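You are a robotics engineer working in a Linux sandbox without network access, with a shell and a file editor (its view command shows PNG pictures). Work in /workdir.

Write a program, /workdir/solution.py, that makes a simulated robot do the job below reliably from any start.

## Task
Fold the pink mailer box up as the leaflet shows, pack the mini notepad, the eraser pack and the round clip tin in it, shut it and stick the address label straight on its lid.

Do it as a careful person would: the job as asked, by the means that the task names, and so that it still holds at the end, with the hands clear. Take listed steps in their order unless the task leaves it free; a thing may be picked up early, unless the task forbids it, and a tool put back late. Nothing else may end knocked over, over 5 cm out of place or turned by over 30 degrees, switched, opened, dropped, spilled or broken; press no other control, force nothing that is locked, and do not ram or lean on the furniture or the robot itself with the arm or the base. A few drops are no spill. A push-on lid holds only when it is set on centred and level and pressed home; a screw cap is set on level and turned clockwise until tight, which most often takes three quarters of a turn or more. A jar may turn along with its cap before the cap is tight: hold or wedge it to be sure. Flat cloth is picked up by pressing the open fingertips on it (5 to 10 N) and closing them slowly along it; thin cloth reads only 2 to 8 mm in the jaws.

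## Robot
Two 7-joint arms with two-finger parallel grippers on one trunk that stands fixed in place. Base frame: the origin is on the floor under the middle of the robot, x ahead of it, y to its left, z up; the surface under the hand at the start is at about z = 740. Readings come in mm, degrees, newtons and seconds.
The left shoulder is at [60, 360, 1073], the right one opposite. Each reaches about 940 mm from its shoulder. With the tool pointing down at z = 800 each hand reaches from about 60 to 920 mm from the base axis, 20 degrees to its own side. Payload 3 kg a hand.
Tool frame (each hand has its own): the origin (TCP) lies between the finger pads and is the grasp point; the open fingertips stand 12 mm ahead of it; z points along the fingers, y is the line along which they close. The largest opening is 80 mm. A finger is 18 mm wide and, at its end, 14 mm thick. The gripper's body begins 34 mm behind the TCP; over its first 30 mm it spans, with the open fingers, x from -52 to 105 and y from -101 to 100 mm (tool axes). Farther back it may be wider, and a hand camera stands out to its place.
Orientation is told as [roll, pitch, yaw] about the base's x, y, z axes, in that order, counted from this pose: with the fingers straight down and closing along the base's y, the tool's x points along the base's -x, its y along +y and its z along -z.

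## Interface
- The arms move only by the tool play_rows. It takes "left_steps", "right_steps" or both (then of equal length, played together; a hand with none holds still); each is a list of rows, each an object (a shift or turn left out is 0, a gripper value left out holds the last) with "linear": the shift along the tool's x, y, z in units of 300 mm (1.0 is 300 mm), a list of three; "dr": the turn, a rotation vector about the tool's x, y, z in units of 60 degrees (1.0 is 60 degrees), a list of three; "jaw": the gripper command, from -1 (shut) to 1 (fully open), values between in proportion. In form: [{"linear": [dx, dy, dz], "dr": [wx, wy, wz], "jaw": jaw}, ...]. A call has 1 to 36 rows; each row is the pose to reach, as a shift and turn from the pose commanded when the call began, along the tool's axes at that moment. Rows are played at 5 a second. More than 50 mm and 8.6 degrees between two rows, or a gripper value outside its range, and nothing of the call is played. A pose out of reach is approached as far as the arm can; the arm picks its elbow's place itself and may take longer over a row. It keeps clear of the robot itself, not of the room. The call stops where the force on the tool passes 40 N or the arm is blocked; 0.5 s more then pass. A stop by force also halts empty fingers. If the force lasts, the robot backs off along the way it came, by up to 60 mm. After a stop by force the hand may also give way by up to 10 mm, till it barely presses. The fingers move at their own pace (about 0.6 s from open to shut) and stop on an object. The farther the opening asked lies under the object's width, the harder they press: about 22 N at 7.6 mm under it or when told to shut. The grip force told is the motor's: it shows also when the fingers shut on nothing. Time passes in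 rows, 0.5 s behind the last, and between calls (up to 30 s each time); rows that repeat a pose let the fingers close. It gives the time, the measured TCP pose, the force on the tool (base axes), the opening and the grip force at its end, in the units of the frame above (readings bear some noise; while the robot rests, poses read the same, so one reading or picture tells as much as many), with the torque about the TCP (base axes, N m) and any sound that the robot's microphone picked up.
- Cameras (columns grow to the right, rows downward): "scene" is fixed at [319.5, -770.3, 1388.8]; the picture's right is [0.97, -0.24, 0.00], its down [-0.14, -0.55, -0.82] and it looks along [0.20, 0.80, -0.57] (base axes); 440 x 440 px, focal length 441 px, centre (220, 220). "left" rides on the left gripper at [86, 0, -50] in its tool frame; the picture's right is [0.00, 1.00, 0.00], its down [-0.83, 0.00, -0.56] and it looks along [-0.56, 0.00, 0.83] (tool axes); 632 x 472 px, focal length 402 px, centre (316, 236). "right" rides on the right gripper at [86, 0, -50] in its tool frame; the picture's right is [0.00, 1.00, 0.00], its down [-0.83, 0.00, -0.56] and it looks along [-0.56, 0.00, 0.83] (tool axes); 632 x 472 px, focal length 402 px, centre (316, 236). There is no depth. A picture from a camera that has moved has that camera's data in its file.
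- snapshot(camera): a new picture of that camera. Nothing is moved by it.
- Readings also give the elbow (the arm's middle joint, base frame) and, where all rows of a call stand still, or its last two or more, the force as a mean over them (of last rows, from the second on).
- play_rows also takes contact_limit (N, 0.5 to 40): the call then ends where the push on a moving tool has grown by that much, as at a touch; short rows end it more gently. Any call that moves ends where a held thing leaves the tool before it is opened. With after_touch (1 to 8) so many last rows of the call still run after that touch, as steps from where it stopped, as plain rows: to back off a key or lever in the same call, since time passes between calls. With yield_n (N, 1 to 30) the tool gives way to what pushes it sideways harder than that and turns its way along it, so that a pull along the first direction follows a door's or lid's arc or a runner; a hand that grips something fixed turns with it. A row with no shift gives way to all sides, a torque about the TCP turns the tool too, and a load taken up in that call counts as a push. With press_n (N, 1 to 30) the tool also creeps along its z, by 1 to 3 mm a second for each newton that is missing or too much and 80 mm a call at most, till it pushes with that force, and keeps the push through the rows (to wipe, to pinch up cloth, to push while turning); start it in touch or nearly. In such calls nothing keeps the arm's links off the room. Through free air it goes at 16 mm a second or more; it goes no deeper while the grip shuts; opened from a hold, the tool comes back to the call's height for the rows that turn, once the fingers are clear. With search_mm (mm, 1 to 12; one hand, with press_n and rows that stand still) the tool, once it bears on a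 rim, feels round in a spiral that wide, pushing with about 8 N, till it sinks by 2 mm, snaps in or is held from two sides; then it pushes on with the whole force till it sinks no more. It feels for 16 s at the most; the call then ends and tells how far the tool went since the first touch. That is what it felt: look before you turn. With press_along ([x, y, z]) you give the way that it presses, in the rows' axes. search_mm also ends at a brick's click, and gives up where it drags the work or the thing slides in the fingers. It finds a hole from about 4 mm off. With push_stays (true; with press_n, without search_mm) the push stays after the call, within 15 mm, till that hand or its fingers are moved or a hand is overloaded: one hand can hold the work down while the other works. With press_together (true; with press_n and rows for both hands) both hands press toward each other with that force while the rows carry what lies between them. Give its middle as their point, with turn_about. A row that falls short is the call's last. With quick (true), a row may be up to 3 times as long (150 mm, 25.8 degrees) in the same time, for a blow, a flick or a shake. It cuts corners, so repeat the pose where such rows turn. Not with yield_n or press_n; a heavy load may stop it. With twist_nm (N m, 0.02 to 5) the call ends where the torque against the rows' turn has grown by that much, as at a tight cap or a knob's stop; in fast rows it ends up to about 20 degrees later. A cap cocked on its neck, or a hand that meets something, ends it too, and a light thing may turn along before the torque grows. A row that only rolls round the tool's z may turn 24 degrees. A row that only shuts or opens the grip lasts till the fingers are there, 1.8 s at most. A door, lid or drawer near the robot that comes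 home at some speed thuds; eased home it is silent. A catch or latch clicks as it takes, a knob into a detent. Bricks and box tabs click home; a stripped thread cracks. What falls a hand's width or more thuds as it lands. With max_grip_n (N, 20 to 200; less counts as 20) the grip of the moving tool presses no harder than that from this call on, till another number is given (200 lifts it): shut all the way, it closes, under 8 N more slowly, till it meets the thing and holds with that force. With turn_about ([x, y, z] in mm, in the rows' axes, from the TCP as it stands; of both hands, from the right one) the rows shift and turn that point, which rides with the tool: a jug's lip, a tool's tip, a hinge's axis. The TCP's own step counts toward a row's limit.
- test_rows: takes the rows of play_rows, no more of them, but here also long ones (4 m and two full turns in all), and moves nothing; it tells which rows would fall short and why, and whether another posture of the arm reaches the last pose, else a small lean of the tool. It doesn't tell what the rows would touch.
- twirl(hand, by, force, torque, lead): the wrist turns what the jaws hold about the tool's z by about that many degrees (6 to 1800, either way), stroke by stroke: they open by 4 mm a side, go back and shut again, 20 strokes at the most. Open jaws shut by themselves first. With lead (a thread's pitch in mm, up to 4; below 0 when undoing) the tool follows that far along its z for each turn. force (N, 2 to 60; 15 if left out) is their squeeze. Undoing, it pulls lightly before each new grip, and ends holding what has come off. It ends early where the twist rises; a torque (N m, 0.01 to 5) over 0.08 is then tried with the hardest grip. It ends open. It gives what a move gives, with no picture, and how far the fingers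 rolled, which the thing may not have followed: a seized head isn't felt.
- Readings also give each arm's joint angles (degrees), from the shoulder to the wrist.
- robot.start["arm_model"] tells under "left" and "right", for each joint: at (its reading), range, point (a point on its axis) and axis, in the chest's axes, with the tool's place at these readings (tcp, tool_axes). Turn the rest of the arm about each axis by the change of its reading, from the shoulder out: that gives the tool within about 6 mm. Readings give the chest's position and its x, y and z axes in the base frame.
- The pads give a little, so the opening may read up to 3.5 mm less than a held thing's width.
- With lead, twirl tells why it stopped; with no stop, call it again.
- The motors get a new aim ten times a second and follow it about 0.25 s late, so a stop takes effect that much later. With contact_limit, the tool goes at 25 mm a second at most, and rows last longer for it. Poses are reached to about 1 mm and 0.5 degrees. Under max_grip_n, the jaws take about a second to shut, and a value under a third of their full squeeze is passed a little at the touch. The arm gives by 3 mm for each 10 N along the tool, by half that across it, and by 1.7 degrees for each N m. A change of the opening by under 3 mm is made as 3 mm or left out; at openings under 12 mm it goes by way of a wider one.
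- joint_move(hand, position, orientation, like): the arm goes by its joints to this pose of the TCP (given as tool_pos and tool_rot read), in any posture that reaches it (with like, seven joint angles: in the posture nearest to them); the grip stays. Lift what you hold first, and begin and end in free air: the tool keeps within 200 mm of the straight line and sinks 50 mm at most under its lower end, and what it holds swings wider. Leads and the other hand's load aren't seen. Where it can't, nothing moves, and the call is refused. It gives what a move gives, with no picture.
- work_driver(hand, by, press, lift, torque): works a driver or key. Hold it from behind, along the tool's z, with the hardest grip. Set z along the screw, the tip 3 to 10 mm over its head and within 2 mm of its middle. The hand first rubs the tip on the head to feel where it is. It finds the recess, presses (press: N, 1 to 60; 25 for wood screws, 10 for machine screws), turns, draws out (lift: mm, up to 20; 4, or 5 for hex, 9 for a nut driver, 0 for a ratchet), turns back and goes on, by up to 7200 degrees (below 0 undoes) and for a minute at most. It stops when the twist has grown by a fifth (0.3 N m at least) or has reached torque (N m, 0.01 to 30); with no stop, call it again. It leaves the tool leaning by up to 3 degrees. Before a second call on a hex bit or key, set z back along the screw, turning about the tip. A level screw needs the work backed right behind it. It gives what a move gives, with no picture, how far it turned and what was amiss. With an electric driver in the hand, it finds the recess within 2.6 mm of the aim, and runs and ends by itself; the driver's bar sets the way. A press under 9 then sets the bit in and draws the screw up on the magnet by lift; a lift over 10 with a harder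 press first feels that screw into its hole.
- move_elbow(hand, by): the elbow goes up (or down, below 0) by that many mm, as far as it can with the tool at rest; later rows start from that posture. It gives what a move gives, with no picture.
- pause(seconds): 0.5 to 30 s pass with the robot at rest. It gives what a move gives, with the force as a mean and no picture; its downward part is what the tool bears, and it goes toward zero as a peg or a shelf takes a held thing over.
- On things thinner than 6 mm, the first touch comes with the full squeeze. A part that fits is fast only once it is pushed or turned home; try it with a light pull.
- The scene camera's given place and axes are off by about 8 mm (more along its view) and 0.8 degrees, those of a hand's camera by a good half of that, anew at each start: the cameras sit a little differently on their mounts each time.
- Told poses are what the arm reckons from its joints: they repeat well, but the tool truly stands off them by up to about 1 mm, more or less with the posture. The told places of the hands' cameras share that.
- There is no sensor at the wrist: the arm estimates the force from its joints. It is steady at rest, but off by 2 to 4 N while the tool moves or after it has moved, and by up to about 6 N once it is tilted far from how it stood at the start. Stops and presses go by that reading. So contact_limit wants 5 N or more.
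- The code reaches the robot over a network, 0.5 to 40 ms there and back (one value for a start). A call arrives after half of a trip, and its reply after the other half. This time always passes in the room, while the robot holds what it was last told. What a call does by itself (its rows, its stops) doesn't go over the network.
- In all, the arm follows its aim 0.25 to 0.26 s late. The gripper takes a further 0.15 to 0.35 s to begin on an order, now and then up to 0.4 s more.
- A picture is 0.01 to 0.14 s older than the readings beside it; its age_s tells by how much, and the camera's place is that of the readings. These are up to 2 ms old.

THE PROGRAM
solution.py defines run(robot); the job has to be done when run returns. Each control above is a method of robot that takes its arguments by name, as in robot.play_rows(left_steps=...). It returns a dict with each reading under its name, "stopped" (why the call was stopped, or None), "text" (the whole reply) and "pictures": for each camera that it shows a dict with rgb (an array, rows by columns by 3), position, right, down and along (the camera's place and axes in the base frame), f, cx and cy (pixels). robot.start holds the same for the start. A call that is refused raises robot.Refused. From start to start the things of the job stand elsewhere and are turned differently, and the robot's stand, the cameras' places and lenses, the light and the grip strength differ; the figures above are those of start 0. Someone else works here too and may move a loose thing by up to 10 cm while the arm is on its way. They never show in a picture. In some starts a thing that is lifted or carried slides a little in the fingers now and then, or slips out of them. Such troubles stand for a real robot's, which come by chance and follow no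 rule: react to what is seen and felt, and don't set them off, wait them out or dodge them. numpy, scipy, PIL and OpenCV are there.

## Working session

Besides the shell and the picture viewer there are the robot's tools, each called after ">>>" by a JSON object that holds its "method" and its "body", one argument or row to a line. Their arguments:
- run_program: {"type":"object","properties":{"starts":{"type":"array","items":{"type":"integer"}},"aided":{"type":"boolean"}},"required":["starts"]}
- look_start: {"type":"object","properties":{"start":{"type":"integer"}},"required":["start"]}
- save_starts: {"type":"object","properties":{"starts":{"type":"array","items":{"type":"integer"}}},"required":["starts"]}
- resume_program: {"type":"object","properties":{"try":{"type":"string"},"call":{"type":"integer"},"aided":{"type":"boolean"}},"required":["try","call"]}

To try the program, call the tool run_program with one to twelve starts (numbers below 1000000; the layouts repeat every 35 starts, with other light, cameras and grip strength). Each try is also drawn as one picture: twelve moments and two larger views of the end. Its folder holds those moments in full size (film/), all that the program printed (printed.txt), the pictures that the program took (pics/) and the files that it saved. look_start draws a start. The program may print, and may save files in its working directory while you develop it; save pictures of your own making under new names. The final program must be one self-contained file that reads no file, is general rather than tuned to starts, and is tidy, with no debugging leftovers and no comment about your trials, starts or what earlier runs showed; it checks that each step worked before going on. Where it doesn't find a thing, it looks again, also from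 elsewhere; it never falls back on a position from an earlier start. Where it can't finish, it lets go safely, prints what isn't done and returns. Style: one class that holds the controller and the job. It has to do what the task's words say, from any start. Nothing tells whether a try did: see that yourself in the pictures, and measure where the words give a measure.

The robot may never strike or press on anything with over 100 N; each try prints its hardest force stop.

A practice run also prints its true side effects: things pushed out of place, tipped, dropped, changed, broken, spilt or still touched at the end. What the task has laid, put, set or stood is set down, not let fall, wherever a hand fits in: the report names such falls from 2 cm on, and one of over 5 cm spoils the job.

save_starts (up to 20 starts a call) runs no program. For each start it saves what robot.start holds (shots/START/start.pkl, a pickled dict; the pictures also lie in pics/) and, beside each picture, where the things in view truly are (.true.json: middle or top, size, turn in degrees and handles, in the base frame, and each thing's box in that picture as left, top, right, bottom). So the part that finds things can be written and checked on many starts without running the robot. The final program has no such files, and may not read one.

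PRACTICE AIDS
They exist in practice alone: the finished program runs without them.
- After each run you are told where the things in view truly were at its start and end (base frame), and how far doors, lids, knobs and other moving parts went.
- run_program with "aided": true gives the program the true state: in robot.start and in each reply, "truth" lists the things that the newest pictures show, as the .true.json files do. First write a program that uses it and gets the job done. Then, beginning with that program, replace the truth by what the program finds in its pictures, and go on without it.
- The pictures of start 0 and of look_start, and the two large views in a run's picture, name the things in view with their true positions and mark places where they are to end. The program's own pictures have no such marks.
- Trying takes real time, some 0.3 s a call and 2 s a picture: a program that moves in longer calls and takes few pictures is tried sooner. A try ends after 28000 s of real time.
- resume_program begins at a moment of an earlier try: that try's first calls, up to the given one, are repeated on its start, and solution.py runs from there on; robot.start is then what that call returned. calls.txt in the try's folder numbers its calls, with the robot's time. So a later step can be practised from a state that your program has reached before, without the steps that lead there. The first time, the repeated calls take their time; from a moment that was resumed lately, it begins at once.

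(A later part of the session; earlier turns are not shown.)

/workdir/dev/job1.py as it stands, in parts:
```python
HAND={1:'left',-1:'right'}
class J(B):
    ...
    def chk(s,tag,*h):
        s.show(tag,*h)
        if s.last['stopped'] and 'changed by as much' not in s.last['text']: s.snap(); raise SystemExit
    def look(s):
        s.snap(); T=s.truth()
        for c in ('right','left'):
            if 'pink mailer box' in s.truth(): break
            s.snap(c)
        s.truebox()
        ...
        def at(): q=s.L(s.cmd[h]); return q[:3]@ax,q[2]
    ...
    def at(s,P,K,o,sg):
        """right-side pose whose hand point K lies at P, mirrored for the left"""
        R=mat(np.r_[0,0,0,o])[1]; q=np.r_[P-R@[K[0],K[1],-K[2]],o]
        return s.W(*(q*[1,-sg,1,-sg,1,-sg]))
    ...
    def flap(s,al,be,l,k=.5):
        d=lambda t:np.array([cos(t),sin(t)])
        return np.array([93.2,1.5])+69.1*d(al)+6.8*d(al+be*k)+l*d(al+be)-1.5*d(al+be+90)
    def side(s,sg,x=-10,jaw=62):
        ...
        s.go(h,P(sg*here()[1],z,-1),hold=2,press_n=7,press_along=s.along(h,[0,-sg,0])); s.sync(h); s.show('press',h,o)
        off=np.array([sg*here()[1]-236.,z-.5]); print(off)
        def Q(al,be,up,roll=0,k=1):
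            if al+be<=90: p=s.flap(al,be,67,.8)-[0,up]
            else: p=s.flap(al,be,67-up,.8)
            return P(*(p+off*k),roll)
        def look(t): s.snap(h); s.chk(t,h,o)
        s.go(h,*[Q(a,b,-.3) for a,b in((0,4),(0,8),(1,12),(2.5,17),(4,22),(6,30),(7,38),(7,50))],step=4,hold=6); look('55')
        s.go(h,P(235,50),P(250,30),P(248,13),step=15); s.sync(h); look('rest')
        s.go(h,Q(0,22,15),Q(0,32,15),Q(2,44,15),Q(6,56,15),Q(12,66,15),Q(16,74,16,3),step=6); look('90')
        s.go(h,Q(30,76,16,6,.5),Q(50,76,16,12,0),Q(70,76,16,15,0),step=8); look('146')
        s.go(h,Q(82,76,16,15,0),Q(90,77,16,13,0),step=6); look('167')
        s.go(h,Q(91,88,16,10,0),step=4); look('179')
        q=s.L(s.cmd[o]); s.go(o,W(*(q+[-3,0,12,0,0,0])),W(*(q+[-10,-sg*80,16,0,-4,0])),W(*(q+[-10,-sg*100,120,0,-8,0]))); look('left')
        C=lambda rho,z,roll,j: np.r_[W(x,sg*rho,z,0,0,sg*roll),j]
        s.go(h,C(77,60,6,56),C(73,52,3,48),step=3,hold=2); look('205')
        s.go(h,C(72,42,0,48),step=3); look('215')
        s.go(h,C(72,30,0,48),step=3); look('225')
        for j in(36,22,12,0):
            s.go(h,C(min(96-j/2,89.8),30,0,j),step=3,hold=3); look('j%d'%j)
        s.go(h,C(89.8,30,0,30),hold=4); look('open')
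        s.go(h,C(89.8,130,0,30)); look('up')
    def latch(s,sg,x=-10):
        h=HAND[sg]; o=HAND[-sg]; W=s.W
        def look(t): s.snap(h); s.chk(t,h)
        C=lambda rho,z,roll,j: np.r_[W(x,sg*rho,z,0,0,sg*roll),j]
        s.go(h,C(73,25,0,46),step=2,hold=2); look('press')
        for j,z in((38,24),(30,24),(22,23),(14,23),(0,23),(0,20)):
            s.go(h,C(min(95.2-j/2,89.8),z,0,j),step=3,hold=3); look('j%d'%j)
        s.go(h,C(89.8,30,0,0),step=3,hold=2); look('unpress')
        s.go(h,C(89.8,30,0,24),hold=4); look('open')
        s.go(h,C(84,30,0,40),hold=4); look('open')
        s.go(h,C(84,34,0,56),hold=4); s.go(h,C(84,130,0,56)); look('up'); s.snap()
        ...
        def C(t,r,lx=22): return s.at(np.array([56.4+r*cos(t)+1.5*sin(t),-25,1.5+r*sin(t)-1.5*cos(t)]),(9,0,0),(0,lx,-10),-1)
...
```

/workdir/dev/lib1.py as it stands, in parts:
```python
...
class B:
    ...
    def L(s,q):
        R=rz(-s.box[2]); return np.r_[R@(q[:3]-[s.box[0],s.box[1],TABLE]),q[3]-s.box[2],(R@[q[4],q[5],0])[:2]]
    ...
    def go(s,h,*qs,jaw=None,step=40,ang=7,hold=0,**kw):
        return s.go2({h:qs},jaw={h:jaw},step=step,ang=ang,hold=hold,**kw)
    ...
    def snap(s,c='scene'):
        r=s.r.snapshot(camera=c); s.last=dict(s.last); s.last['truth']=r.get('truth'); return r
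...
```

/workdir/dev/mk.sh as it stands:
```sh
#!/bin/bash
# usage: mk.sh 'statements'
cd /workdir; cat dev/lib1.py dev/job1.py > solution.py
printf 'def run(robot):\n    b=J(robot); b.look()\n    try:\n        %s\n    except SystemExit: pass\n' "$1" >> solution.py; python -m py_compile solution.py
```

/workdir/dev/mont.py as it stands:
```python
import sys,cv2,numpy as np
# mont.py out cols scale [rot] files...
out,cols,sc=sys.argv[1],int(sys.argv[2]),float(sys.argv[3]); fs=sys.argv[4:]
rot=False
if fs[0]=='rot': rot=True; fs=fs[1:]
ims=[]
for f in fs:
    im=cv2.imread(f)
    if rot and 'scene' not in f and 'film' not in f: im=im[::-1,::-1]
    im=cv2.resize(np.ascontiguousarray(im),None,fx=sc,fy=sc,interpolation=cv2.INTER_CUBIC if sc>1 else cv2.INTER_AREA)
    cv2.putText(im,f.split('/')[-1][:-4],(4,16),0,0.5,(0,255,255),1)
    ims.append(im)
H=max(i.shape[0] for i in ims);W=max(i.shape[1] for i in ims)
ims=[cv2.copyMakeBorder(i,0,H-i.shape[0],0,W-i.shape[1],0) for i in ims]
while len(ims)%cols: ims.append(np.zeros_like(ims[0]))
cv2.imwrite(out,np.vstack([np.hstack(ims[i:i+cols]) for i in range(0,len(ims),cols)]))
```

```bash
cd /workdir; cat > dev/q.sh <<'EOF'
#!/bin/bash
# short log of newest run: q.sh from to
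d=$(ls -d /workdir/runs/*/ | sort | tail -1); echo $d; sed -E 's/(\] w[0-9]+ g[0-9]+ j[-0-9,]+ e[0-9]+) [lr] \[[^]]*\] (F\[[^]]*\]).* e[0-9]+/\1/' $d/printed.txt | cut -c1-${3:-170} | sed -n "${1:-1},${2:-200}p"
EOF
chmod +x dev/q.sh; dev/q.sh 1 36
```

```text
/workdir/runs/042_start0/
178.0 slid r [32 -24.9 48 -0 22.4 -9.8] F[0.8 0.8 3.1] w0 g17 j-5,37,43 e548 bw=126 fw=72 ld=5 box[438 -9.0 742],-12,0
180.1 146 r [19.9 -24.8 37 -0 22.2 -9.9] F[4.0 1.6 9.9] w0 g17 j-5,34,44 e546 bw=140 fw=72 lbe=-6 ld=5 rbe=-6 box[438 -9.0 741],-12,0
185.3 pressed r [12.5 -24.7 26.3 0 22.2 -9.2] F[4.8 -1.8 29.4] w0 g18 j-6,33,44 e541 bw=153 fw=66 lbe=-47 ld=3 rbe=-43 box[438 -9.0 741],-12,0
189.9 free r [143 -33 278 -0.3 -0 -10.8] F[-2.2 0 -1.8] w0 g18 j2,47,39 e638 bw=88 fw=66 lbe=-20 ld=4 box[438 -9.0 742],-12,0
200.2 146 r [-18.7 -26.4 41 0 -10.0 -11.6] F[-8.1 -1.5 9.3] w0 g17 j85,14,-8 e566 bw=88 fw=140 lbe=-20 lfe=-6 ld=4 rbe=-19 rfe=-6 box[439 -9.0 741],-12,0
205.3 pressed r [-10.8 -26.3 29.5 -0 -10.3 -11.0] F[-11.1 0.6 27.3] w0 g17 j86,14,-10 e554 bw=88 fw=153 lbe=-20 lfe=-44 ld=4 rbe=-18 rfe=-41 box[440 -9.0 741],-12,0
208.0 free r [-108 -27.2 122 0 -9.8 -13.1] F[-1.6 1.2 -0] w0 g18 j53,9,27 e632 fw=88 lbe=-20 lfe=-18 ld=4 rfe=-18 box[440 -9.0 742],-12,0

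218.4 basehold l [-12.0 100 14.4 0 0 0] F[-0.9 0.6 -1.7] w76 g0 j-72,40,70 e511 bw=88 fw=88 lbe=-20 lfe=-18 ld=4 rfe=-18 box[439 -9.0 742],-12,0
221.5 basehold l [-12.4 99 3.1 0 -0 0] F[-7.0 6.0 26.5] w76 g0 j-74,39,71 e505 bw=88 fw=88 lbe=-20 lfe=-18 ld=4 rfe=-18 box[439 -9.0 741],-12,0

225.9 e0 r [-94 -162 25.8 0.5 -18.0 -3.0] F[-0.8 1.8 0] w80 g0 j114,53,3 e358 bw=88 fw=88 lbe=-20 lfe=-18 rfe=-18 box[439 -9.0 741],-12,0
228.2 e30 r [-43 -183 22.7 0.4 -17.4 -6.7] F[-2.0 1.3 -1.3] w80 g0 j122,56,-12 e352 bw=88 fw=93 lbe=-20 lfe=-18 rfe=28 box[440 -9.0 741],-12,0
230.0 e75 r [-20.5 -156 19.2 0 -9.8 -11.7] F[-2.1 -0 0.4] w80 g0 j120,66,-18 e357 fw=92 lbe=-20 lfe=-18 rbe=-18 rfe=74 box[440 -9.0 741],-12,0
231.8 e120 r [-8.4 -123 21.2 0 -3.9 -12.0] F[0 0.6 -0] w80 g0 j113,72,-16 e362 fw=90 lbe=-20 lfe=-18 rbe=-18 rfe=125 box[442 -9.0 741],-11,0
236.0 held r [-14.8 -113 20.6 0 -3.9 -12.0] F[-1.3 -0 -0.9] w80 g0 j113,71,-14 e364 fw=84 lbe=-20 lfe=-18 rbe=-18 rfe=136 box[442 -9.0 741],-11,0
238.6 free r [-32 -205 99 0 -10.9 -11.3] F[0.3 1.2 -1.0] w80 g0 j108,70,-18 e386 bw=87 fw=81 lbe=-20 lfe=-18 rfe=76 box[442 -9.0 741],-11,0

246.6 e0 r [127 -98 43 122 11.1 -26.8] F[-0 3.4 0] w80 g0 j109,96,-147 e367 bw=87 fw=81 lbe=-20 lfe=-18 rbe=-18 box[442 -9.0 741],-11,0
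250.2 e30 r [86 -151 32 70 -10.0 -34] F[0.5 1.9 -1.9] w80 g0 j129,76,-115 e419 bw=94 fw=81 lbe=-20 lfe=-18 rbe=31 box[442 -9.0 741],-11,0
253.5 e75 r [32 -153 29.9 10.3 -16.1 -16.6] F[0.8 1.9 -1.5] w80 g0 j122,42,-51 e485 fw=81 lbe=-20 lfe=-18 rbe=77 rfe=76 box[442 -9.0 741],-11,0
256.5 e120 r [-5.3 -119 39 -19.5 -16.1 2.7] F[-1.7 0.9 -0.9] w80 g0 j79,21,20 e524 fw=81 lbe=-20 lfe=-18 rbe=115 rfe=76 box[442 -9.0 741],-11,0
260.9 held r [-0.8 -109 39 -19.0 -11.9 2.9] F[-0.8 -0.7 -0.4] w80 g0 j74,27,21 e526 fw=81 lbe=-20 lfe=-18 rbe=128 rfe=76 box[442 -9.0 741],-11,0
264.6 free r [28.9 -200 109 17.8 -15.5 -18.7] F[1.0 1.7 -1.4] w80 g0 j108,41,-59 e561 bw=74 fw=81 lbe=-20 lfe=-18 rbe=71 box[442 -9.0 741],-11,0
267.2 down r [-9.7 -291 9.1 0 0 1.1] F[-0.3 0.3 0.7] w62 g0 j93,42,-35 e515 bw=74 fw=81 lbe=-20 lfe=-18 ld=4 box[442 -9.0 741],-11,0
   | stopped in row 9 (right hand): the force on the tool changed by as much as was asked; the commanded pose now lies on the row's line, as far along as the tool got
   | stopped in row 10 (right hand): the force on the tool changed by as much as was asked; the commanded pose now lies on the row's line, as far along as the tool got
273.1 edge r [-10.0 -284 2.0 -0 -0 1.2] F[-0.8 -1.2 0] w62 g0 j94,42,-34 e510 bw=74 fw=81 lbe=-20 lfe=-18 ld=4 box[442 -9.0 741],-11,0
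274.3 press r [-10.1 -283 1.6 -0 0 1.3] F[-0 -5.1 0] w60 g0 j94,42,-34 e509 bw=74 fw=81 lbe=-20 lfe=-18 ld=4 box[442 -9.0 741],-11,0
[2.3 0.3]
280.8 55 r [-10.0 -250 71 0.4 0 -0.3] F[-3.4 -1.7 -0.5] w62 g0 j78,44,-21 e556 bw=74 fw=81 lbe=-20 lfe=-18 rfe=76 riw=15 row=5 rwt=38 box[442 -9.0 741],-11,0
282.8 rest r [-9.8 -291 12.3 0 0 -0.3] F[-2.3 1.9 0.7] w62 g0 j93,41,-36 e526 bw=74 fw=81 lbe=-20 lfe=-18 ld=4 rwt=15 box[442 -9.0 741],-11,0
287.6 90 r [-10.1 -211 76 0 0 -2.9] F[-1.1 -0.6 0.6] w62 g0 j77,43,-17 e565 bw=74 fw=81 lbe=-20 lfe=-18 rbe=71 rfe=76 riw=13 row=8 rwt=69 box[442 -9.0 741],-11,0
290.9 146 r [-10.4 -114 90 0.3 0 -14.9] F[-0.5 -0 0.3] w62 g0 j86,43,-18 e577 lbe=-20 lfe=-18 rbe=78 rfe=81 riw=10 row=60 rwt=78 box[442 -9.0 741],-11,0
292.9 167 r [-10.1 -82 77 0 0 -13.1] F[-1.9 1.2 1.5] w62 g0 j86,43,-13 e558 lbe=-20 lfe=-18 rbe=85 rfe=86 riw=9 row=77 rwt=82 box[442 -9.0 741],-11,0
294.1 179 r [-9.8 -79 71 0 0 -11.0] F[-2.0 -0 9.2] w62 g0 j84,44,-10 e550 fw=78 lbe=-20 lfe=-18 rbe=89 rfe=86 riw=27 row=79 rwt=71 box[442 -9.0 741],-11,0
```

```bash
cd /workdir; grep -nE " (264|292|290)\.[0-9] s" runs/042_start0/calls.txt; cat >> dev/job1.py <<'EOF'
    def nudge(s):
        W=s.W; h='right'
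        s.go(h,W(-60,-200,120,0,0,-15),W(-100,-120,55,0,0,-15),W(-95,-70,50,0,0,-15),jaw=0)
        for x in(-67,-62,-58):
            s.go(h,W(x,-70,50,0,0,-15),step=3,hold=8); s.snap(); s.chk('in',h)
            s.go(h,W(-90,-70,50,0,0,-15),step=3,hold=2); s.snap(); s.chk('out',h)
        s.go(h,W(-95,-210,100,0,0,-15),W(140,-210,130,0,0,-15),W(140,-210,130,90,0,-35),W(130,-180,50,90,0,-35),W(130,-128,45,90,0,-35))
        s.snap(); s.chk('behind',h)
EOF
python - <<'EOF'
t=open('/workdir/dev/job1.py').read()
a=t.index("        s.go(h,W(-95,-210,100,0,0,-15),W(140")
t=t[:a]+'''        s.go(h,W(-95,-210,100,0,0,-15),W(160,-210,260,0,0,-15),W(160,-50,260,0,10,-15),W(150,-50,215,0,10,-15))
        s.snap(); s.chk('behind',h)
        for x in(45,25,5):
            s.go(h,W(x,-50,215,0,10,-15),step=12,hold=8); s.snap(); s.chk('in',h)
            s.go(h,W(130,-50,215,0,10,-15),step=12,hold=2); s.snap(); s.chk('out',h)
'''
open('/workdir/dev/job1.py','w').write(t)
EOF
dev/mk.sh "b.nudge()"
```

```text
152:152 264.6 s play_rows
153:153 264.7 s snapshot
165:165 290.9 s play_rows
167:167 292.9 s play_rows
```

>>> {"method": "resume_program", "body": {
  "try": "042_start0",
  "call": 153,
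  "aided": true
}}

```text
start 0: the program ran to its end; ended at 314 s after 28 calls; force stops 0; side effects: order box is still touched; order box left side is still touched; picture: runs/043_start0/film.png
truly, at the start (base frame, mm): pink mailer box middle [461.0, -8.0, 741.0], turned -100.0 degrees; mini notepad middle [459.0, 330.0, 748.0], turned -101.0 degrees; pink mailer box inside top [464.0, -9.0, 743.0], turned -100.0 degrees; eraser pack middle [623.0, 186.0, 748.0], turned -102.0 degrees; round clip tin middle [407.0, 236.0, 748.0], turned 23.0 degrees; address label middle [624.0, -355.0, 815.0], turned -104.0 degrees; pink mailer box right lid wing middle [619.0, -146.0, 741.0], turned to 0.0 degrees (shut 90.0, open 0.0); pink mailer box right back ear middle [528.0, -137.0, 741.0], turned to 0.0 degrees (shut 90.0, open 0.0); pink mailer box lid middle [638.0, -40.0, 741.0], turned to -0.0 degrees (shut 90.0, open 0.0); pink mailer box right outer wall middle [438.0, -134.0, 741.0], turned to -0.0 degrees (shut 90.0, open 0.0); pink mailer box back wall middle [550.0, -24.0, 741.0], turned to -0.0 degrees (shut 90.0, open 0.0); pink mailer box right wall top middle [431.0, -171.0, 741.0], turned to 0.0 degrees (shut 90.0, open 0.0); label feeder middle [666.0, -365.0, 777.0], turned -104.0 degrees; pink mailer box right inner wall middle [424.0, -208.0, 741.0], turned to 0.0 degrees (shut 90.0, open 0.0); pink mailer box tuck flap middle [722.0, -56.0, 741.0], turned to -0.0 degrees (shut 90.0, open 0.0); pink mailer box right front ear middle [352.0, -105.0, 741.0], turned to -0.0 degrees (shut 90.0, open 0.0)
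truly, at the end (base frame, mm): pink mailer box middle [424.0, -9.0, 741.0], turned -111.0 degrees; pink mailer box inside top [428.0, -10.0, 743.0], turned -111.0 degrees; eraser pack middle [623.0, 186.0, 748.0], turned -102.0 degrees; round clip tin middle [396.0, 239.0, 748.0], turned 25.0 degrees; address label middle [624.0, -355.0, 815.0], turned -104.0 degrees; pink mailer box left outer wall middle [469.0, 111.0, 741.0], turned to -0.0 degrees (shut 90.0, open 0.0); pink mailer box left front ear middle [403.0, 121.0, 774.0], turned to -18.4 degrees (shut 90.0, open 0.0); pink mailer box left wall top middle [482.0, 146.0, 741.0], turned to 0.7 degrees (shut 90.0, open 0.0); pink mailer box left back ear middle [525.0, 74.0, 774.0], turned to -19.9 degrees (shut 90.0, open 0.0); pink mailer box left inner wall middle [496.0, 181.0, 742.0], turned to 0.4 degrees (shut 90.0, open 0.0); pink mailer box front wall middle [370.0, 11.0, 776.0], turned to 88.2 degrees (shut 90.0, open 0.0); pink mailer box tuck flap middle [468.0, -26.0, 951.0], turned to 1.0 degrees (shut 90.0, open 0.0); pink mailer box back wall middle [477.0, -29.0, 776.0], turned to 88.9 degrees (shut 90.0, open 0.0); pink mailer box left lid wing middle [512.0, 73.0, 865.0], turned to 0.1 degrees (shut 90.0, open 0.0); pink mailer box lid middle [474.0, -28.0, 865.0], turned to 5.2 degrees (shut 90.0, open 0.0); pink mailer box right lid wing middle [436.0, -129.0, 865.0], turned to 0.1 degrees (shut 90.0, open 0.0)
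truly, parts that move: pink mailer box right lid wing turns from 90 (shut) to 0 (open) degrees: 0 at the start, 0 to 0.1 on the way, 0.1 at the end; pink mailer box right back ear turns from 90 (shut) to 0 (open) degrees: 0 at the start, -42.8 to 127.7 on the way, 71.1 at the end; pink mailer box lid turns from 90 (shut) to 0 (open) degrees: -0 at the start, -0 to 11.4 on the way, 5.2 at the end; pink mailer box right outer wall turns from 90 (shut) to 0 (open) degrees: -0 at the start, -0 to 0.1 on the way, -0 at the end; pink mailer box back wall turns from 90 (shut) to 0 (open) degrees: -0 at the start, -0 to 153.1 on the way, 88.9 at the end; pink mailer box right wall top turns from 90 (shut) to 0 (open) degrees: 0 at the start, 0 to 0.1 on the way, 0.1 at the end; pink mailer box right inner wall turns from 90 (shut) to 0 (open) degrees: 0 at the start, 0 to 0 on the way, 0 at the end; pink mailer box tuck flap turns from 90 (shut) to 0 (open) degrees: -0 at the start, -3.8 to 2.9 on the way, 1 at the end
271.4 in r [-68 -70 51 0 -0 -15.1] F[-1.6 2.8 1.1] w0 g18 j98,44,-15 e537 bw=74 fw=90 lbe=-20 lfe=-18 rbe=71 rfe=76 box[442 -9.0 741],-11,0
274.0 out r [-90 -69 51 0 0 -15.1] F[-0.4 0 0] w0 g17 j99,42,-13 e544 bw=74 fw=88 lbe=-20 lfe=-18 rbe=71 rfe=76 box[442 -9.0 741],-11,0
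278.1 in r [-64 -70 50 0 0 -15.1] F[-6.1 -0 -0] w0 g17 j98,45,-15 e536 bw=74 fw=92 lbe=-20 lfe=-18 rbe=71 rfe=76 box[442 -9.0 741],-11,0
281.1 out r [-90 -69 51 0 0 -15.1] F[-1.2 2.5 -0.4] w0 g18 j99,42,-13 e544 bw=74 fw=88 lbe=-20 lfe=-18 rbe=71 rfe=76 box[442 -9.0 741],-11,0
285.5 in r [-61 -70 50 0.3 0.4 -15.0] F[-10.2 0 0.9] w0 g17 j98,45,-15 e535 bw=74 fw=93 lbe=-20 lfe=-18 rbe=71 rfe=76 box[445 -10.0 741],-10,0
288.6 out r [-90 -70 51 0 0 -15.1] F[1.3 2.9 -1.6] w0 g18 j99,42,-13 e544 bw=74 fw=88 lbe=-20 lfe=-18 rbe=71 rfe=76 box[445 -10.0 741],-10,0
293.0 behind r [150 -49 216 0 10.0 -15.1] F[-1.1 1.4 1.4] w0 g17 j56,69,-0 e576 bw=74 fw=88 lbe=-20 lfe=-18 ld=4 box[444 -10.0 741],-10,0
297.0 in r [45 -50 215 0 9.9 -15.0] F[-0.8 0.8 0.3] w0 g17 j54,60,5 e615 bw=92 fw=88 lbe=-20 lfe=-18 ld=6 box[444 -10.0 741],-10,0
299.5 out r [130 -50 216 0 9.9 -15.0] F[-1.5 2.5 0] w0 g17 j55,67,1 e587 bw=89 fw=88 lbe=-20 lfe=-18 ld=5 box[444 -10.0 741],-10,0
   | the left wrist leant on something, up to 11 N
303.5 in r [29.4 -52 217 -0 9.4 -15.1] F[9.5 0 1.0] w0 g17 j53,57,6 e623 bw=93 fw=88 lbe=-20 lfe=-18 ld=8 tf=-4 box[436 -10.0 742],-14,1
   | the left wrist leant on something, up to 9 N
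306.2 out r [129 -50 216 0 9.9 -15.0] F[-0.4 1.7 0] w0 g17 j54,66,1 e590 bw=89 fw=88 lbe=-20 lfe=-18 ld=5 box[436 -10.0 741],-14,0
   | the left wrist leant on something, up to 16 N
310.6 in r [8.5 -53 217 -0.3 9.4 -15.0] F[10.2 -5.4 -0.4] w0 g18 j52,56,8 e627 bw=93 fw=88 lbe=-20 lfe=-18 ld=8 box[423 -9.0 742],-21,0
   | the left wrist leant on something, up to 11 N
313.8 out r [129 -49 216 0 9.9 -15.0] F[-0.9 1.4 -0.5] w0 g18 j53,65,2 e594 bw=89 fw=88 lbe=-20 lfe=-18 ld=5 box[424 -9.0 741],-21,0
```

```bash
cd /workdir; python - <<'EOF'
t=open('/workdir/dev/job1.py').read()
a=t.index("    def nudge")
t=t[:a]+'''    def nudge(s,sg):
        h=HAND[sg]
        W=lambda x,y,z,lx=0,ly=15: s.W(x,sg*y,z,0,lx,sg*ly)
        s.go(h,W(60,220,130),W(140,200,240),W(140,50,240,10),W(120,50,215,10),jaw=0)
        s.go(h,W(47,50,215,10),step=12,hold=2); s.go(h,W(90,50,220,10),W(90,50,270,10),W(-100,100,270,0),W(-100,70,50),step=40)
        s.go(h,W(-65.5,70,50),step=4,hold=2); s.go(h,W(-90,70,60),W(-80,200,120)); s.snap(); s.chk('nudged',h)
'''
a=t.index("        for j in(36,22,12,0):"); b=t.index("    def latch")
t=t[:a]+'''        for j in(36,22,12,0):
            s.go(h,C(min(96-j/2,89.8),30,0,j),step=3,hold=3); look('j%d'%j)
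        s.go(h,C(89.8,22,0,0),step=2,hold=3); look('press')
        s.go(h,C(89.8,30,0,0),step=2); s.go(h,C(89.8,30,0,26),hold=4); look('open')
        if s.last[h+'_grasp_force']>5: raise SystemExit
        s.go(h,C(85,30,0,45),hold=4); look('open')
        s.go(h,C(85,130,0,45)); look('up'); s.snap()
'''+t[b:]
open('/workdir/dev/job1.py','w').write(t)
EOF
dev/mk.sh "b.nudge(-1); b.side(-1)"
```

```text
(no output)
```

>>> {"method": "resume_program", "body": {
  "try": "042_start0",
  "call": 153,
  "aided": true
}}

```text
start 0: the program ran to its end; ended at 328 s after 50 calls; force stops 0; side effects: none; picture: runs/044_start0/film.png
truly, at the start (base frame, mm): pink mailer box middle [461.0, -8.0, 741.0], turned -100.0 degrees; mini notepad middle [459.0, 330.0, 748.0], turned -101.0 degrees; pink mailer box inside top [464.0, -9.0, 743.0], turned -100.0 degrees; eraser pack middle [623.0, 186.0, 748.0], turned -102.0 degrees; round clip tin middle [407.0, 236.0, 748.0], turned 23.0 degrees; address label middle [624.0, -355.0, 815.0], turned -104.0 degrees; pink mailer box right lid wing middle [619.0, -146.0, 741.0], turned to 0.0 degrees (shut 90.0, open 0.0); pink mailer box right back ear middle [528.0, -137.0, 741.0], turned to 0.0 degrees (shut 90.0, open 0.0); pink mailer box lid middle [638.0, -40.0, 741.0], turned to -0.0 degrees (shut 90.0, open 0.0); pink mailer box right outer wall middle [438.0, -134.0, 741.0], turned to -0.0 degrees (shut 90.0, open 0.0); pink mailer box back wall middle [550.0, -24.0, 741.0], turned to -0.0 degrees (shut 90.0, open 0.0); pink mailer box right wall top middle [431.0, -171.0, 741.0], turned to 0.0 degrees (shut 90.0, open 0.0); label feeder middle [666.0, -365.0, 777.0], turned -104.0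 degrees; pink mailer box right inner wall middle [424.0, -208.0, 741.0], turned to 0.0 degrees (shut 90.0, open 0.0); pink mailer box tuck flap middle [722.0, -56.0, 741.0], turned to -0.0 degrees (shut 90.0, open 0.0); pink mailer box right front ear middle [352.0, -105.0, 741.0], turned to -0.0 degrees (shut 90.0, open 0.0)
truly, at the end (base frame, mm): pink mailer box middle [456.0, 75.0, 741.0], turned -102.0 degrees; pink mailer box inside top [460.0, 74.0, 743.0], turned -102.0 degrees; eraser pack middle [623.0, 186.0, 748.0], turned -102.0 degrees; round clip tin middle [393.0, 240.0, 748.0], turned 24.0 degrees; address label middle [624.0, -355.0, 815.0], turned -104.0 degrees; pink mailer box right inner wall middle [419.0, -99.0, 789.0], turned to 4.4 degrees (shut 90.0, open 0.0); pink mailer box left front ear middle [415.0, 201.0, 773.0], turned to -15.6 degrees (shut 90.0, open 0.0); pink mailer box left lid wing middle [556.0, 164.0, 863.0], turned to 0.1 degrees (shut 90.0, open 0.0); pink mailer box right lid wing middle [511.0, -47.0, 863.0], turned to 0.1 degrees (shut 90.0, open 0.0); pink mailer box right wall top middle [422.0, -84.0, 755.0], turned to 53.9 degrees (shut 90.0, open 0.0); pink mailer box left outer wall middle [484.0, 200.0, 742.0], turned to 0.0 degrees (shut 90.0, open 0.0); pink mailer box right front ear middle [400.0, -11.0, 778.0], turned to 76.0 degrees (shut 90.0, open 0.0); pink mailer box right back ear middle [475.0, -31.0, 779.0], turned to 67.3 degrees (shut 90.0, open 0.0); pink mailer box right outer wall middle [430.0, -50.0, 747.0], turned to 8.3 degrees (shut 90.0, open 0.0); pink mailer box front wall middle [397.0, 88.0, 775.0], turned to 82.5 degrees (shut 90.0, open 0.0); pink mailer box lid middle [534.0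, 58.0, 863.0], turned to 4.0 degrees (shut 90.0, open 0.0)
truly, parts that move: pink mailer box right lid wing turns from 90 (shut) to 0 (open) degrees: 0 at the start, 0 to 0.1 on the way, 0.1 at the end; pink mailer box right back ear turns from 90 (shut) to 0 (open) degrees: 0 at the start, 0 to 71.3 on the way, 67.3 at the end; pink mailer box lid turns from 90 (shut) to 0 (open) degrees: -0 at the start, -0 to 4.1 on the way, 4 at the end; pink mailer box right outer wall turns from 90 (shut) to 0 (open) degrees: -0 at the start, -0.1 to 34.5 on the way, 8.3 at the end; pink mailer box back wall turns from 90 (shut) to 0 (open) degrees: -0 at the start, -0 to 92.5 on the way, 88.6 at the end; pink mailer box right wall top turns from 90 (shut) to 0 (open) degrees: 0 at the start, 0 to 103.8 on the way, 53.9 at the end; pink mailer box right inner wall turns from 90 (shut) to 0 (open) degrees: 0 at the start, 0 to 15 on the way, 4.4 at the end; pink mailer box tuck flap turns from 90 (shut) to 0 (open) degrees: -0 at the start, -0 to 1.1 on the way, 1.1 at the end
14 -1.1 -7.7 0] F[-1.3 0.7 -1.9] w76 g0 j-61,30,55 e608 lfe=-18 rbe=67 rfe=76 riw=5 row=17 rwt=65 box[457 43 741],-13,0
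310.5 205 r [-8.6 -73 51 -0 -0 -3.0] F[-0.5 1.5 -0.5] w48 g0 j83,55,-4 e478 l [-21.6 199 114 -1.1 -7.6 0] F[-1.1 0.7 -1.5] w76 g0 j-61,30,55 e607 lbe=-20 lfe=-18 rbe=67 rfe=76 riw=5 row=16 rwt=62 box[462 58 741],-14,0
311.9 215 r [-8.8 -72 42 -0 0 -0] F[-1.2 -0 1.1] w48 g1 j81,56,-1 e468 l [-21.6 199 114 -1.1 -7.6 0] F[-1.1 0.8 -1.6] w76 g0 j-61,30,55 e607 lbe=-20 lfe=-18 rbe=67 rfe=76 riw=6 row=8 rwt=71 box[463 60 742],-14,0
313.2 225 r [-9.5 -72 31 -0 0.3 -0] F[-2.8 -0 7.2] w48 g0 j82,55,-2 e463 l [-21.7 199 114 -1.1 -7.6 0] F[-1.1 0.7 -1.5] w76 g0 j-61,30,55 e607 lbe=-20 lfe=-18 rbe=67 rfe=80 riw=7 rwt=77 box[463 61 742],-14,0
314.8 j36 r [-9.5 -78 29.1 -0 0.3 -0] F[0 1.4 1.0] w36 g0 j83,55,-3 e463 l [-21.6 199 114 -1.1 -7.6 0] F[-1.1 0.8 -1.6] w76 g0 j-61,30,55 e607 fw=82 lfe=-18 rbe=67 rfe=76 riw=4 row=5 rwt=55 box[468 80 742],-15,0
316.6 j22 r [-9.2 -84 29.0 -0 0.3 -0] F[-1.1 0.6 0.6] w22 g0 j83,55,-4 e464 l [-21.5 199 114 -1.1 -7.6 0] F[-0.9 0.6 -1.6] w76 g0 j-61,30,55 e607 fw=82 lfe=-18 rbe=67 rfe=76 riw=4 row=7 rwt=51 box[468 81 742],-15,0
318.2 j12 r [-9.5 -89 29.2 -0 0.3 -0] F[-1.5 1.8 -0] w12 g1 j84,54,-4 e465 l [-21.6 199 114 -1.1 -7.6 0] F[-1.1 0.7 -1.6] w76 g0 j-61,30,55 e607 lbe=-20 lfe=-18 rbe=67 rfe=76 riw=6 row=5 rwt=55 box[463 75 741],-14,0
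319.9 j0 r [-9.2 -89 29.5 -0.3 -0 -0] F[-1.3 2.5 0.9] w9 g22 j84,54,-4 e465 l [-21.6 199 114 -1.1 -7.6 0] F[-0.7 0.7 -1.9] w76 g0 j-61,30,55 e607 lbe=-20 lfe=-16 rbe=67 rfe=76 riw=6 row=4 rwt=59 box[458 76 742],-12,1
321.9 press r [-8.7 -89 24.1 -0.3 0.6 -0.4] F[-1.9 1.5 8.8] w9 g22 j84,54,-5 e464 l [-21.7 199 114 -1.1 -7.6 0] F[-0.7 0.7 -1.8] w76 g0 j-61,30,55 e607 lbe=-20 lfe=-16 rbe=67 rfe=76 riw=7 rwt=62 box[457 76 742],-12,0
325.2 open r [-9.0 -90 29.6 -0.3 -0 -0] F[-1.1 1.1 -0.5] w26 g0 j84,54,-4 e466 l [-21.6 199 114 -1.1 -7.6 0] F[-0.8 0.7 -1.8] w76 g0 j-61,30,55 e607 fw=82 lbe=-20 lfe=-16 rbe=67 rfe=76 riw=5 row=5 rwt=58 box[456 75 742],-12,0
326.8 open r [-8.9 -85 30 -0.3 -0 -0] F[-1.6 0.4 0.7] w45 g0 j83,54,-4 e465 l [-21.6 199 114 -1.1 -7.6 0] F[-0.7 0.7 -1.7] w76 g0 j-61,30,55 e607 fw=82 lbe=-20 lfe=-16 rbe=67 rfe=76 riw=4 row=6 rwt=56 box[456 75 742],-12,0
327.9 up r [-8.6 -85 129 -0.4 -0 -0] F[-1.1 1.8 -1.3] w45 g0 j70,61,2 e507 l [-21.5 199 114 -1.1 -7.6 0] F[-0.6 0.7 -1.4] w76 g0 j-61,30,55 e607 lbe=-20 lfe=-16 rbe=67 rfe=76 riw=4 row=8 rwt=54 box[456 75 741],-12,0
```

```bash
cd /workdir; dev/q.sh 1 16 190; python dev/mont.py view/a.png 3 0.66 $(ls runs/044_start0/pics/*right.png | sed -n '2,7p')
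```

```text
/workdir/runs/044_start0/
278.2 nudged r [-81 -199 120 0 0 -15.4] F[-1.1 2.2 -1.4] w0 g17 j91,62,-20 e521 bw=89 fw=88 lbe=-20 lfe=-18 rfe=76 box[442 -9.0 741],-11,0
280.0 down r [-10.0 -290 8.8 0 0 1.0] F[-1.5 0.6 -0.4] w62 g0 j97,53,-35 e466 bw=89 fw=88 lbe=-20 lfe=-18 ld=4 box[442 -9.0 741],-11,0
   | stopped in row 9 (right hand): the force on the tool changed by as much as was asked; the commanded pose now lies on the row's line, as far along as the tool got
   | stopped in row 6 (right hand): the force on the tool changed by as much as was asked; the commanded pose now lies on the row's line, as far along as the tool got
285.0 edge r [-9.2 -286 1.6 0 -0 1.0] F[-1.4 0.5 -0] w62 g0 j98,52,-35 e462 bw=89 fw=88 lbe=-20 lfe=-18 box[442 -9.0 741],-11,0
286.2 press r [-10.4 -281 1.6 0 0 1.2] F[-1.5 -2.3 -0] w61 g0 j98,52,-34 e462 bw=89 fw=88 lbe=-20 lfe=-18 box[442 -9.0 741],-11,0
[-0.2  0.1]
292.7 55 r [-10.0 -248 71 0 -0 -0.3] F[-0.3 -0 0.5] w62 g0 j84,55,-24 e502 bw=89 fw=88 lbe=-20 lfe=-18 riw=15 row=7 rwt=36 box[442 -9.0 741],-11,0
294.7 rest r [-10.1 -291 12.8 0 -0 -0.3] F[-1.0 1.5 -0.6] w62 g0 j97,52,-37 e477 bw=89 fw=88 lbe=-20 lfe=-18 rwt=13 box[442 -9.0 741],-11,0
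299.6 90 r [-9.3 -208 76 -0 0 -3.1] F[-3.5 0.5 1.3] w62 g0 j84,55,-20 e511 bw=89 fw=88 lbe=-20 lfe=-18 riw=15 row=8 rwt=70 box[442 -9.0 741],-11,0
303.0 146 r [-9.6 -114 89 -0 -0 -15.0] F[-1.4 1.7 0.3] w62 g0 j92,55,-19 e529 lbe=-20 lfe=-18 rbe=71 rfe=76 riw=9 row=29 rwt=67 box[442 -9.0 741],-11,0
305.0 167 r [-9.6 -82 76 0 0 -12.8] F[-3.3 0 0] w62 g0 j91,54,-14 e514 lbe=-20 lfe=-18 rbe=71 rfe=76 riw=12 row=34 rwt=100 box[442 -9.0 741],-11,0
306.1 179 r [-8.8 -81 72 -0.3 0 -9.8] F[-4.8 -4.3 15.3] w63 g2 j88,54,-10 e506 lbe=-20 lfe=-18 rbe=69 rfe=76 riw=11 row=33 rwt=104 box[442 -9.0 741],-11,0
308.1 left r [-8.8 -79 67 -0 0 -9.8] F[-1.3 0.6 0] w62 g0 j89,54,-11 e503 lfe=-18 rbe=67 rfe=76 riw=5 row=17 rwt=65 box[457 43 741],-13,0
310.5 205 r [-8.6 -73 51 -0 -0 -3.0] F[-0.5 1.5 -0.5] w48 g0 j83,55,-4 e478 lbe=-20 lfe=-18 rbe=67 rfe=76 riw=5 row=16 rwt=62 box[462 58 741],-14,0
311.9 215 r [-8.8 -72 42 -0 0 -0] F[-1.2 -0 1.1] w48 g1 j81,56,-1 e468 lbe=-20 lfe=-18 rbe=67 rfe=76 riw=6 row=8 rwt=71 box[463 60 742],-14,0
```

View /workdir/view/a.png

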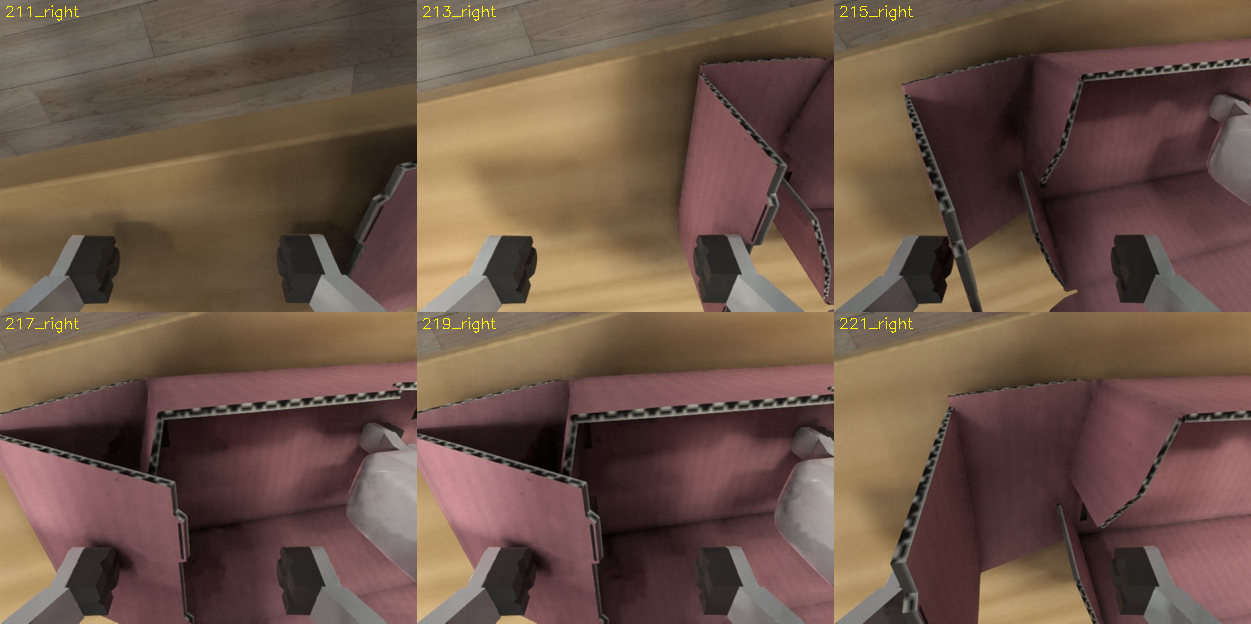

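```bash
cd /workdir; grep -E " (278|292)\.[0-9] s" runs/044_start0/calls.txt; python - <<'EOF'
t=open('/workdir/dev/job1.py').read()
a=t.index("        s.go(h,P(235,50),P(250,30)"); b=t.index("        for j in(36,22,12,0):")
t=t[:a]+'''        s.side2(sg,x,jaw)
    def side2(s,sg,x=-10,jaw=62):
        h=HAND[sg]; o=HAND[-sg]; W=s.W
        def P(rho,z,roll=0,j=jaw): return s.at(np.array([x,-rho,z]),(0,j/2+14,0),(0,0,-roll),sg)
        def look(t): s.snap(h); s.chk(t,h,o)
        Q=lambda al,be,l,roll=18: P(*s.flap(al,be,l,.85),roll)
        s.go(h,P(198,58,3),P(186,46,10),P(171,37,16),step=5,ang=3); look('85')
        s.go(h,Q(8,82,30),Q(25,82,31),step=6); look('107')
        s.go(h,Q(45,82,33),Q(65,82,36),step=6); look('147')
        s.go(h,Q(80,82,39),Q(90,82,42),step=6); look('172')
        C=lambda rho,z,roll,j: np.r_[W(x,sg*rho,z,0,0,sg*roll),j]
        s.go(h,C(76,62,14,48),step=3,hold=2); look('190')
        q=s.L(s.cmd[o]); s.go(o,W(*(q+[-3,0,12,0,0,0])),W(*(q+[-3,-sg*80,16,0,0,0])),W(*(q+[-10,-sg*100,120,0,-4,0]))); look('left')
        s.go(h,C(74,52,5,44),step=3,hold=2); look('205')
        s.go(h,C(74,42,0,44),step=3); look('215')
        s.go(h,C(74,30,0,44),step=3); look('225')
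'''+t[b:]
open('/workdir/dev/job1.py','w').write(t)
EOF
dev/mk.sh "b.side2(-1)"
```

```text
159 278.2 s play_rows
160 278.3 s snapshot
166 292.7 s play_rows
167 292.7 s snapshot
```

>>> {"method": "resume_program", "body": {
  "try": "044_start0",
  "call": 167,
  "aided": true
}}

```text
start 0: the program ran to its end; ended at 330 s after 37 calls; force stops 0; side effects: none; picture: runs/045_start0/film.png
truly, at the start (base frame, mm): pink mailer box middle [461.0, -8.0, 741.0], turned -100.0 degrees; mini notepad middle [459.0, 330.0, 748.0], turned -101.0 degrees; pink mailer box inside top [464.0, -9.0, 743.0], turned -100.0 degrees; eraser pack middle [623.0, 186.0, 748.0], turned -102.0 degrees; round clip tin middle [407.0, 236.0, 748.0], turned 23.0 degrees; address label middle [624.0, -355.0, 815.0], turned -104.0 degrees; pink mailer box right lid wing middle [619.0, -146.0, 741.0], turned to 0.0 degrees (shut 90.0, open 0.0); pink mailer box right back ear middle [528.0, -137.0, 741.0], turned to 0.0 degrees (shut 90.0, open 0.0); pink mailer box lid middle [638.0, -40.0, 741.0], turned to -0.0 degrees (shut 90.0, open 0.0); pink mailer box right outer wall middle [438.0, -134.0, 741.0], turned to -0.0 degrees (shut 90.0, open 0.0); pink mailer box back wall middle [550.0, -24.0, 741.0], turned to -0.0 degrees (shut 90.0, open 0.0); pink mailer box right wall top middle [431.0, -171.0, 741.0], turned to 0.0 degrees (shut 90.0, open 0.0); label feeder middle [666.0, -365.0, 777.0], turned -104.0 degrees; pink mailer box right inner wall middle [424.0, -208.0, 741.0], turned to 0.0 degrees (shut 90.0, open 0.0); pink mailer box tuck flap middle [722.0, -56.0, 741.0], turned to -0.0 degrees (shut 90.0, open 0.0); pink mailer box right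 front ear middle [352.0, -105.0, 741.0], turned to -0.0 degrees (shut 90.0, open 0.0)
truly, at the end (base frame, mm): pink mailer box middle [414.0, 19.0, 749.0], turned -97.0 degrees; pink mailer box inside top [418.0, 19.0, 750.0], turned -97.0 degrees; eraser pack middle [623.0, 186.0, 748.0], turned -102.0 degrees; round clip tin middle [396.0, 239.0, 748.0], turned 25.0 degrees; address label middle [624.0, -355.0, 815.0], turned -104.0 degrees; pink mailer box right inner wall middle [411.0, -96.0, 829.0], turned to 69.6 degrees (shut 90.0, open 0.0); pink mailer box right wall top middle [405.0, -121.0, 804.0], turned to 20.9 degrees (shut 90.0, open 0.0); pink mailer box right lid wing middle [498.0, -100.0, 858.0], turned to 0.1 degrees (shut 90.0, open 0.0); pink mailer box left lid wing middle [524.0, 114.0, 858.0], turned to 0.1 degrees (shut 90.0, open 0.0); pink mailer box right front ear middle [370.0, -72.0, 791.0], turned to 78.1 degrees (shut 90.0, open 0.0); pink mailer box right back ear middle [448.0, -82.0, 781.0], turned to 75.2 degrees (shut 90.0, open 0.0); pink mailer box right outer wall middle [404.0, -97.0, 775.0], turned to 49.1 degrees (shut 90.0, open 0.0); pink mailer box left inner wall middle [438.0, 221.0, 754.0], turned to 1.1 degrees (shut 90.0, open 0.0); pink mailer box left outer wall middle [429.0, 146.0, 750.0], turned to 1.5 degrees (shut 90.0, open 0.0); pink mailer box left front ear middle [363.0, 140.0, 790.0], turned to -18.4 degrees (shut 90.0, open 0.0); pink mailer box lid middle [511.0, 7.0, 858.0], turned to 3.6 degrees (shut 90.0, open 0.0)
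truly, parts that move: pink mailer box right lid wing turns from 90 (shut) to 0 (open) degrees: 0 at the start, 0 to 0.1 on the way, 0.1 at the end; pink mailer box right back ear turns from 90 (shut) to 0 (open) degrees: 0 at the start, 0 to 96.9 on the way, 75.2 at the end; pink mailer box lid turns from 90 (shut) to 0 (open) degrees: -0 at the start, -0 to 4.1 on the way, 3.6 at the end; pink mailer box right outer wall turns from 90 (shut) to 0 (open) degrees: -0 at the start, -0 to 89.8 on the way, 49.1 at the end; pink mailer box back wall turns from 90 (shut) to 0 (open) degrees: -0 at the start, -0 to 92.5 on the way, 76.4 at the end; pink mailer box right wall top turns from 90 (shut) to 0 (open) degrees: 0 at the start, 0 to 45.6 on the way, 20.9 at the end; pink mailer box right inner wall turns from 90 (shut) to 0 (open) degrees: 0 at the start, 0 to 117.6 on the way, 69.6 at the end; pink mailer box tuck flap turns from 90 (shut) to 0 (open) degrees: -0 at the start, -0 to 1.1 on the way, 1 at the end
 -0 -5.2] F[-1.2 2.8 5.3] w44 g1 j85,54,-6 e488 l [-21.7 200 114 -1.0 -3.7 -0] F[0.5 0 -1.0] w76 g0 j-58,36,52 e598 bw=75 fw=80 lbe=-20 lfe=-18 rbe=97 rfe=89 riw=102 row=90 rwt=21 box[443 -4.0 741],-11,0
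310.7 215 r [-9.2 -73 41 -0 0 -0] F[-2.9 2.3 1.7] w44 g1 j81,55,-1 e471 l [-21.6 200 114 -1.0 -3.7 -0] F[0.6 0 -1.0] w76 g0 j-58,36,52 e598 bw=76 fw=80 lbe=-20 lfe=-18 rbe=89 rfe=89 riw=100 row=88 rwt=38 box[443 -4.0 741],-11,0
312.1 225 r [-9.4 -72 31 -0 0 -0] F[-1.7 1.6 4.4] w44 g0 j82,54,-2 e466 l [-21.6 200 114 -1.0 -3.7 -0] F[0.6 0 -1.0] w76 g0 j-58,36,52 e598 bw=76 fw=80 lbe=-20 lfe=-18 rbe=89 rfe=89 riw=105 row=89 rwt=40 box[443 -5.0 741],-11,0
313.6 j36 r [-9.6 -76 31 0 0 0] F[-1.1 2.5 3.9] w37 g2 j82,54,-2 e466 l [-21.6 200 114 -1.0 -3.7 -0] F[0.6 0 -0.9] w76 g0 j-58,36,52 e598 bw=76 fw=80 lbe=-20 lfe=-18 rbe=89 rfe=89 riw=107 row=89 rwt=40 box[442 -8.0 742],-11,0
315.9 j22 r [-9.4 -84 31 -0 0 -0.4] F[-3.0 1.1 3.5] w29 g20 j83,54,-4 e469 l [-21.6 200 114 -1.0 -3.7 -0] F[0.6 0.3 -0.9] w76 g0 j-58,36,52 e598 bw=76 fw=80 lbe=-20 lfe=-18 rbe=89 rfe=89 riw=115 row=90 rwt=40 box[442 -13.0 742],-11,0
318.2 j12 r [-9.1 -89 31 -0.3 -0 -0.8] F[-3.2 0 6.7] w27 g19 j84,53,-5 e471 l [-21.6 200 114 -1.0 -3.7 -0] F[0.6 0.3 -1.1] w76 g0 j-58,36,52 e598 bw=77 fw=80 lbe=-20 lfe=-18 rbe=89 rfe=90 riw=117 row=90 rwt=39 box[441 -16.0 742],-11,0
320.0 j0 r [-9.2 -89 30 -0.3 0 -0] F[-1.9 1.5 2.9] w24 g19 j83,54,-4 e470 l [-21.6 200 114 -1.0 -3.7 -0] F[0.7 0 -1.0] w76 g0 j-58,36,52 e598 bw=77 fw=80 lbe=-20 lfe=-18 rbe=90 rfe=90 riw=118 row=90 rwt=42 box[441 -16.0 741],-11,0
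322.0 press r [-9.0 -89 30 -0 -0 -0] F[-6.8 0 25.0] w24 g18 j83,54,-4 e470 l [-22.0 199 114 -1.0 -3.8 -0] F[0.6 0 -1.1] w76 g0 j-58,36,52 e598 bw=78 fw=80 lbe=-20 lfe=-18 rbe=90 rfe=89 riw=115 row=90 rwt=45 box[441 -15.0 741],-11,0
326.4 open r [-9.1 -89 31 0 -0 -0] F[-1.2 2.1 0.6] w27 g3 j83,53,-4 e470 l [-21.6 200 114 -1.0 -3.7 -0] F[0.5 0 -1.1] w76 g0 j-58,36,52 e598 bw=78 fw=80 lbe=-20 lfe=-18 rbe=90 rfe=90 riw=117 row=90 rwt=39 box[441 -17.0 741],-11,0
327.9 open r [-9.2 -84 31 0 -0 -0] F[-0.3 0.7 2.7] w46 g0 j83,53,-4 e469 l [-21.6 200 114 -1.0 -3.7 -0] F[0.6 0 -1.1] w76 g0 j-58,36,52 e598 bw=78 fw=80 lbe=-20 lfe=-18 rbe=89 rfe=89 riw=109 row=89 rwt=37 box[442 -14.0 741],-11,0
329.6 up r [-9.5 -84 129 0 0 0] F[-1.7 2.3 0] w45 g0 j69,60,2 e512 l [-21.6 199 114 -1.0 -3.7 -0] F[0.7 0.4 -1.1] w76 g0 j-58,36,52 e598 fw=80 lbe=-16 lfe=-18 ld=4 rbe=75 rfe=78 riw=70 row=49 rwt=21 box[414 19.0 749],-7,8
```

```bash
cd /workdir; dev/q.sh 1 9 190
```

```text
/workdir/runs/045_start0/
296.1 85 r [-10.1 -213 24.3 -0.3 0 -16.2] F[-1.5 0.9 -0.7] w62 g0 j105,57,-40 e509 bw=89 fw=88 lbe=-20 lfe=-18 rbe=71 rfe=76 riw=60 rwt=29 box[442 -9.0 741],-11,0
298.1 107 r [-10.0 -190 54 -0.4 -0 -18.0] F[-0.8 -0.6 -1.6] w62 g0 j101,56,-36 e530 bw=85 fw=87 lbe=-20 lfe=-18 ld=4 rbe=71 rfe=76 riw=58 row=23 rwt=34 box[442 -9.0 741],-11,0
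301.1 147 r [-9.2 -131 76 -0.3 -0 -18.0] F[-1.7 -0 -0.8] w62 g0 j97,54,-25 e534 bw=76 fw=81 lbe=-20 lfe=-18 rbe=78 rfe=81 riw=63 row=55 rwt=36 box[442 -9.0 741],-11,0
303.4 172 r [-9.6 -87 67 -0.3 -0 -18.1] F[0.9 1.4 0.3] w62 g0 j98,54,-21 e519 bw=75 fw=80 lbe=-20 lfe=-18 ld=4 rbe=86 rfe=87 riw=64 row=81 rwt=37 box[442 -9.0 741],-11,0
305.4 190 r [-9.0 -77 63 0 -0 -14.9] F[-3.2 -7.5 4.7] w48 g1 j95,53,-16 e510 bw=75 fw=80 lbe=-20 lfe=-18 ld=4 rbe=88 rfe=88 riw=69 row=84 rwt=38 box[442 -9.0 741],-11,0
307.4 left r [-9.0 -75 61 -0 0 -13.8] F[-0.3 2.5 2.8] w48 g0 j94,53,-15 e508 bw=75 fw=80 lbe=-20 lfe=-18 ld=4 rbe=87 rfe=88 riw=70 row=84 rwt=40 box[442 -6.0 741],-11,0
309.3 205 r [-9.1 -72 54 -0 -0 -5.2] F[-1.2 2.8 5.3] w44 g1 j85,54,-6 e488 bw=75 fw=80 lbe=-20 lfe=-18 rbe=97 rfe=89 riw=102 row=90 rwt=21 box[443 -4.0 741],-11,0
310.7 215 r [-9.2 -73 41 -0 0 -0] F[-2.9 2.3 1.7] w44 g1 j81,55,-1 e471 bw=76 fw=80 lbe=-20 lfe=-18 rbe=89 rfe=89 riw=100 row=88 rwt=38 box[443 -4.0 741],-11,0
312.1 225 r [-9.4 -72 31 -0 0 -0] F[-1.7 1.6 4.4] w44 g0 j82,54,-2 e466 bw=76 fw=80 lbe=-20 lfe=-18 rbe=89 rfe=89 riw=105 row=89 rwt=40 box[443 -5.0 741],-11,0
```

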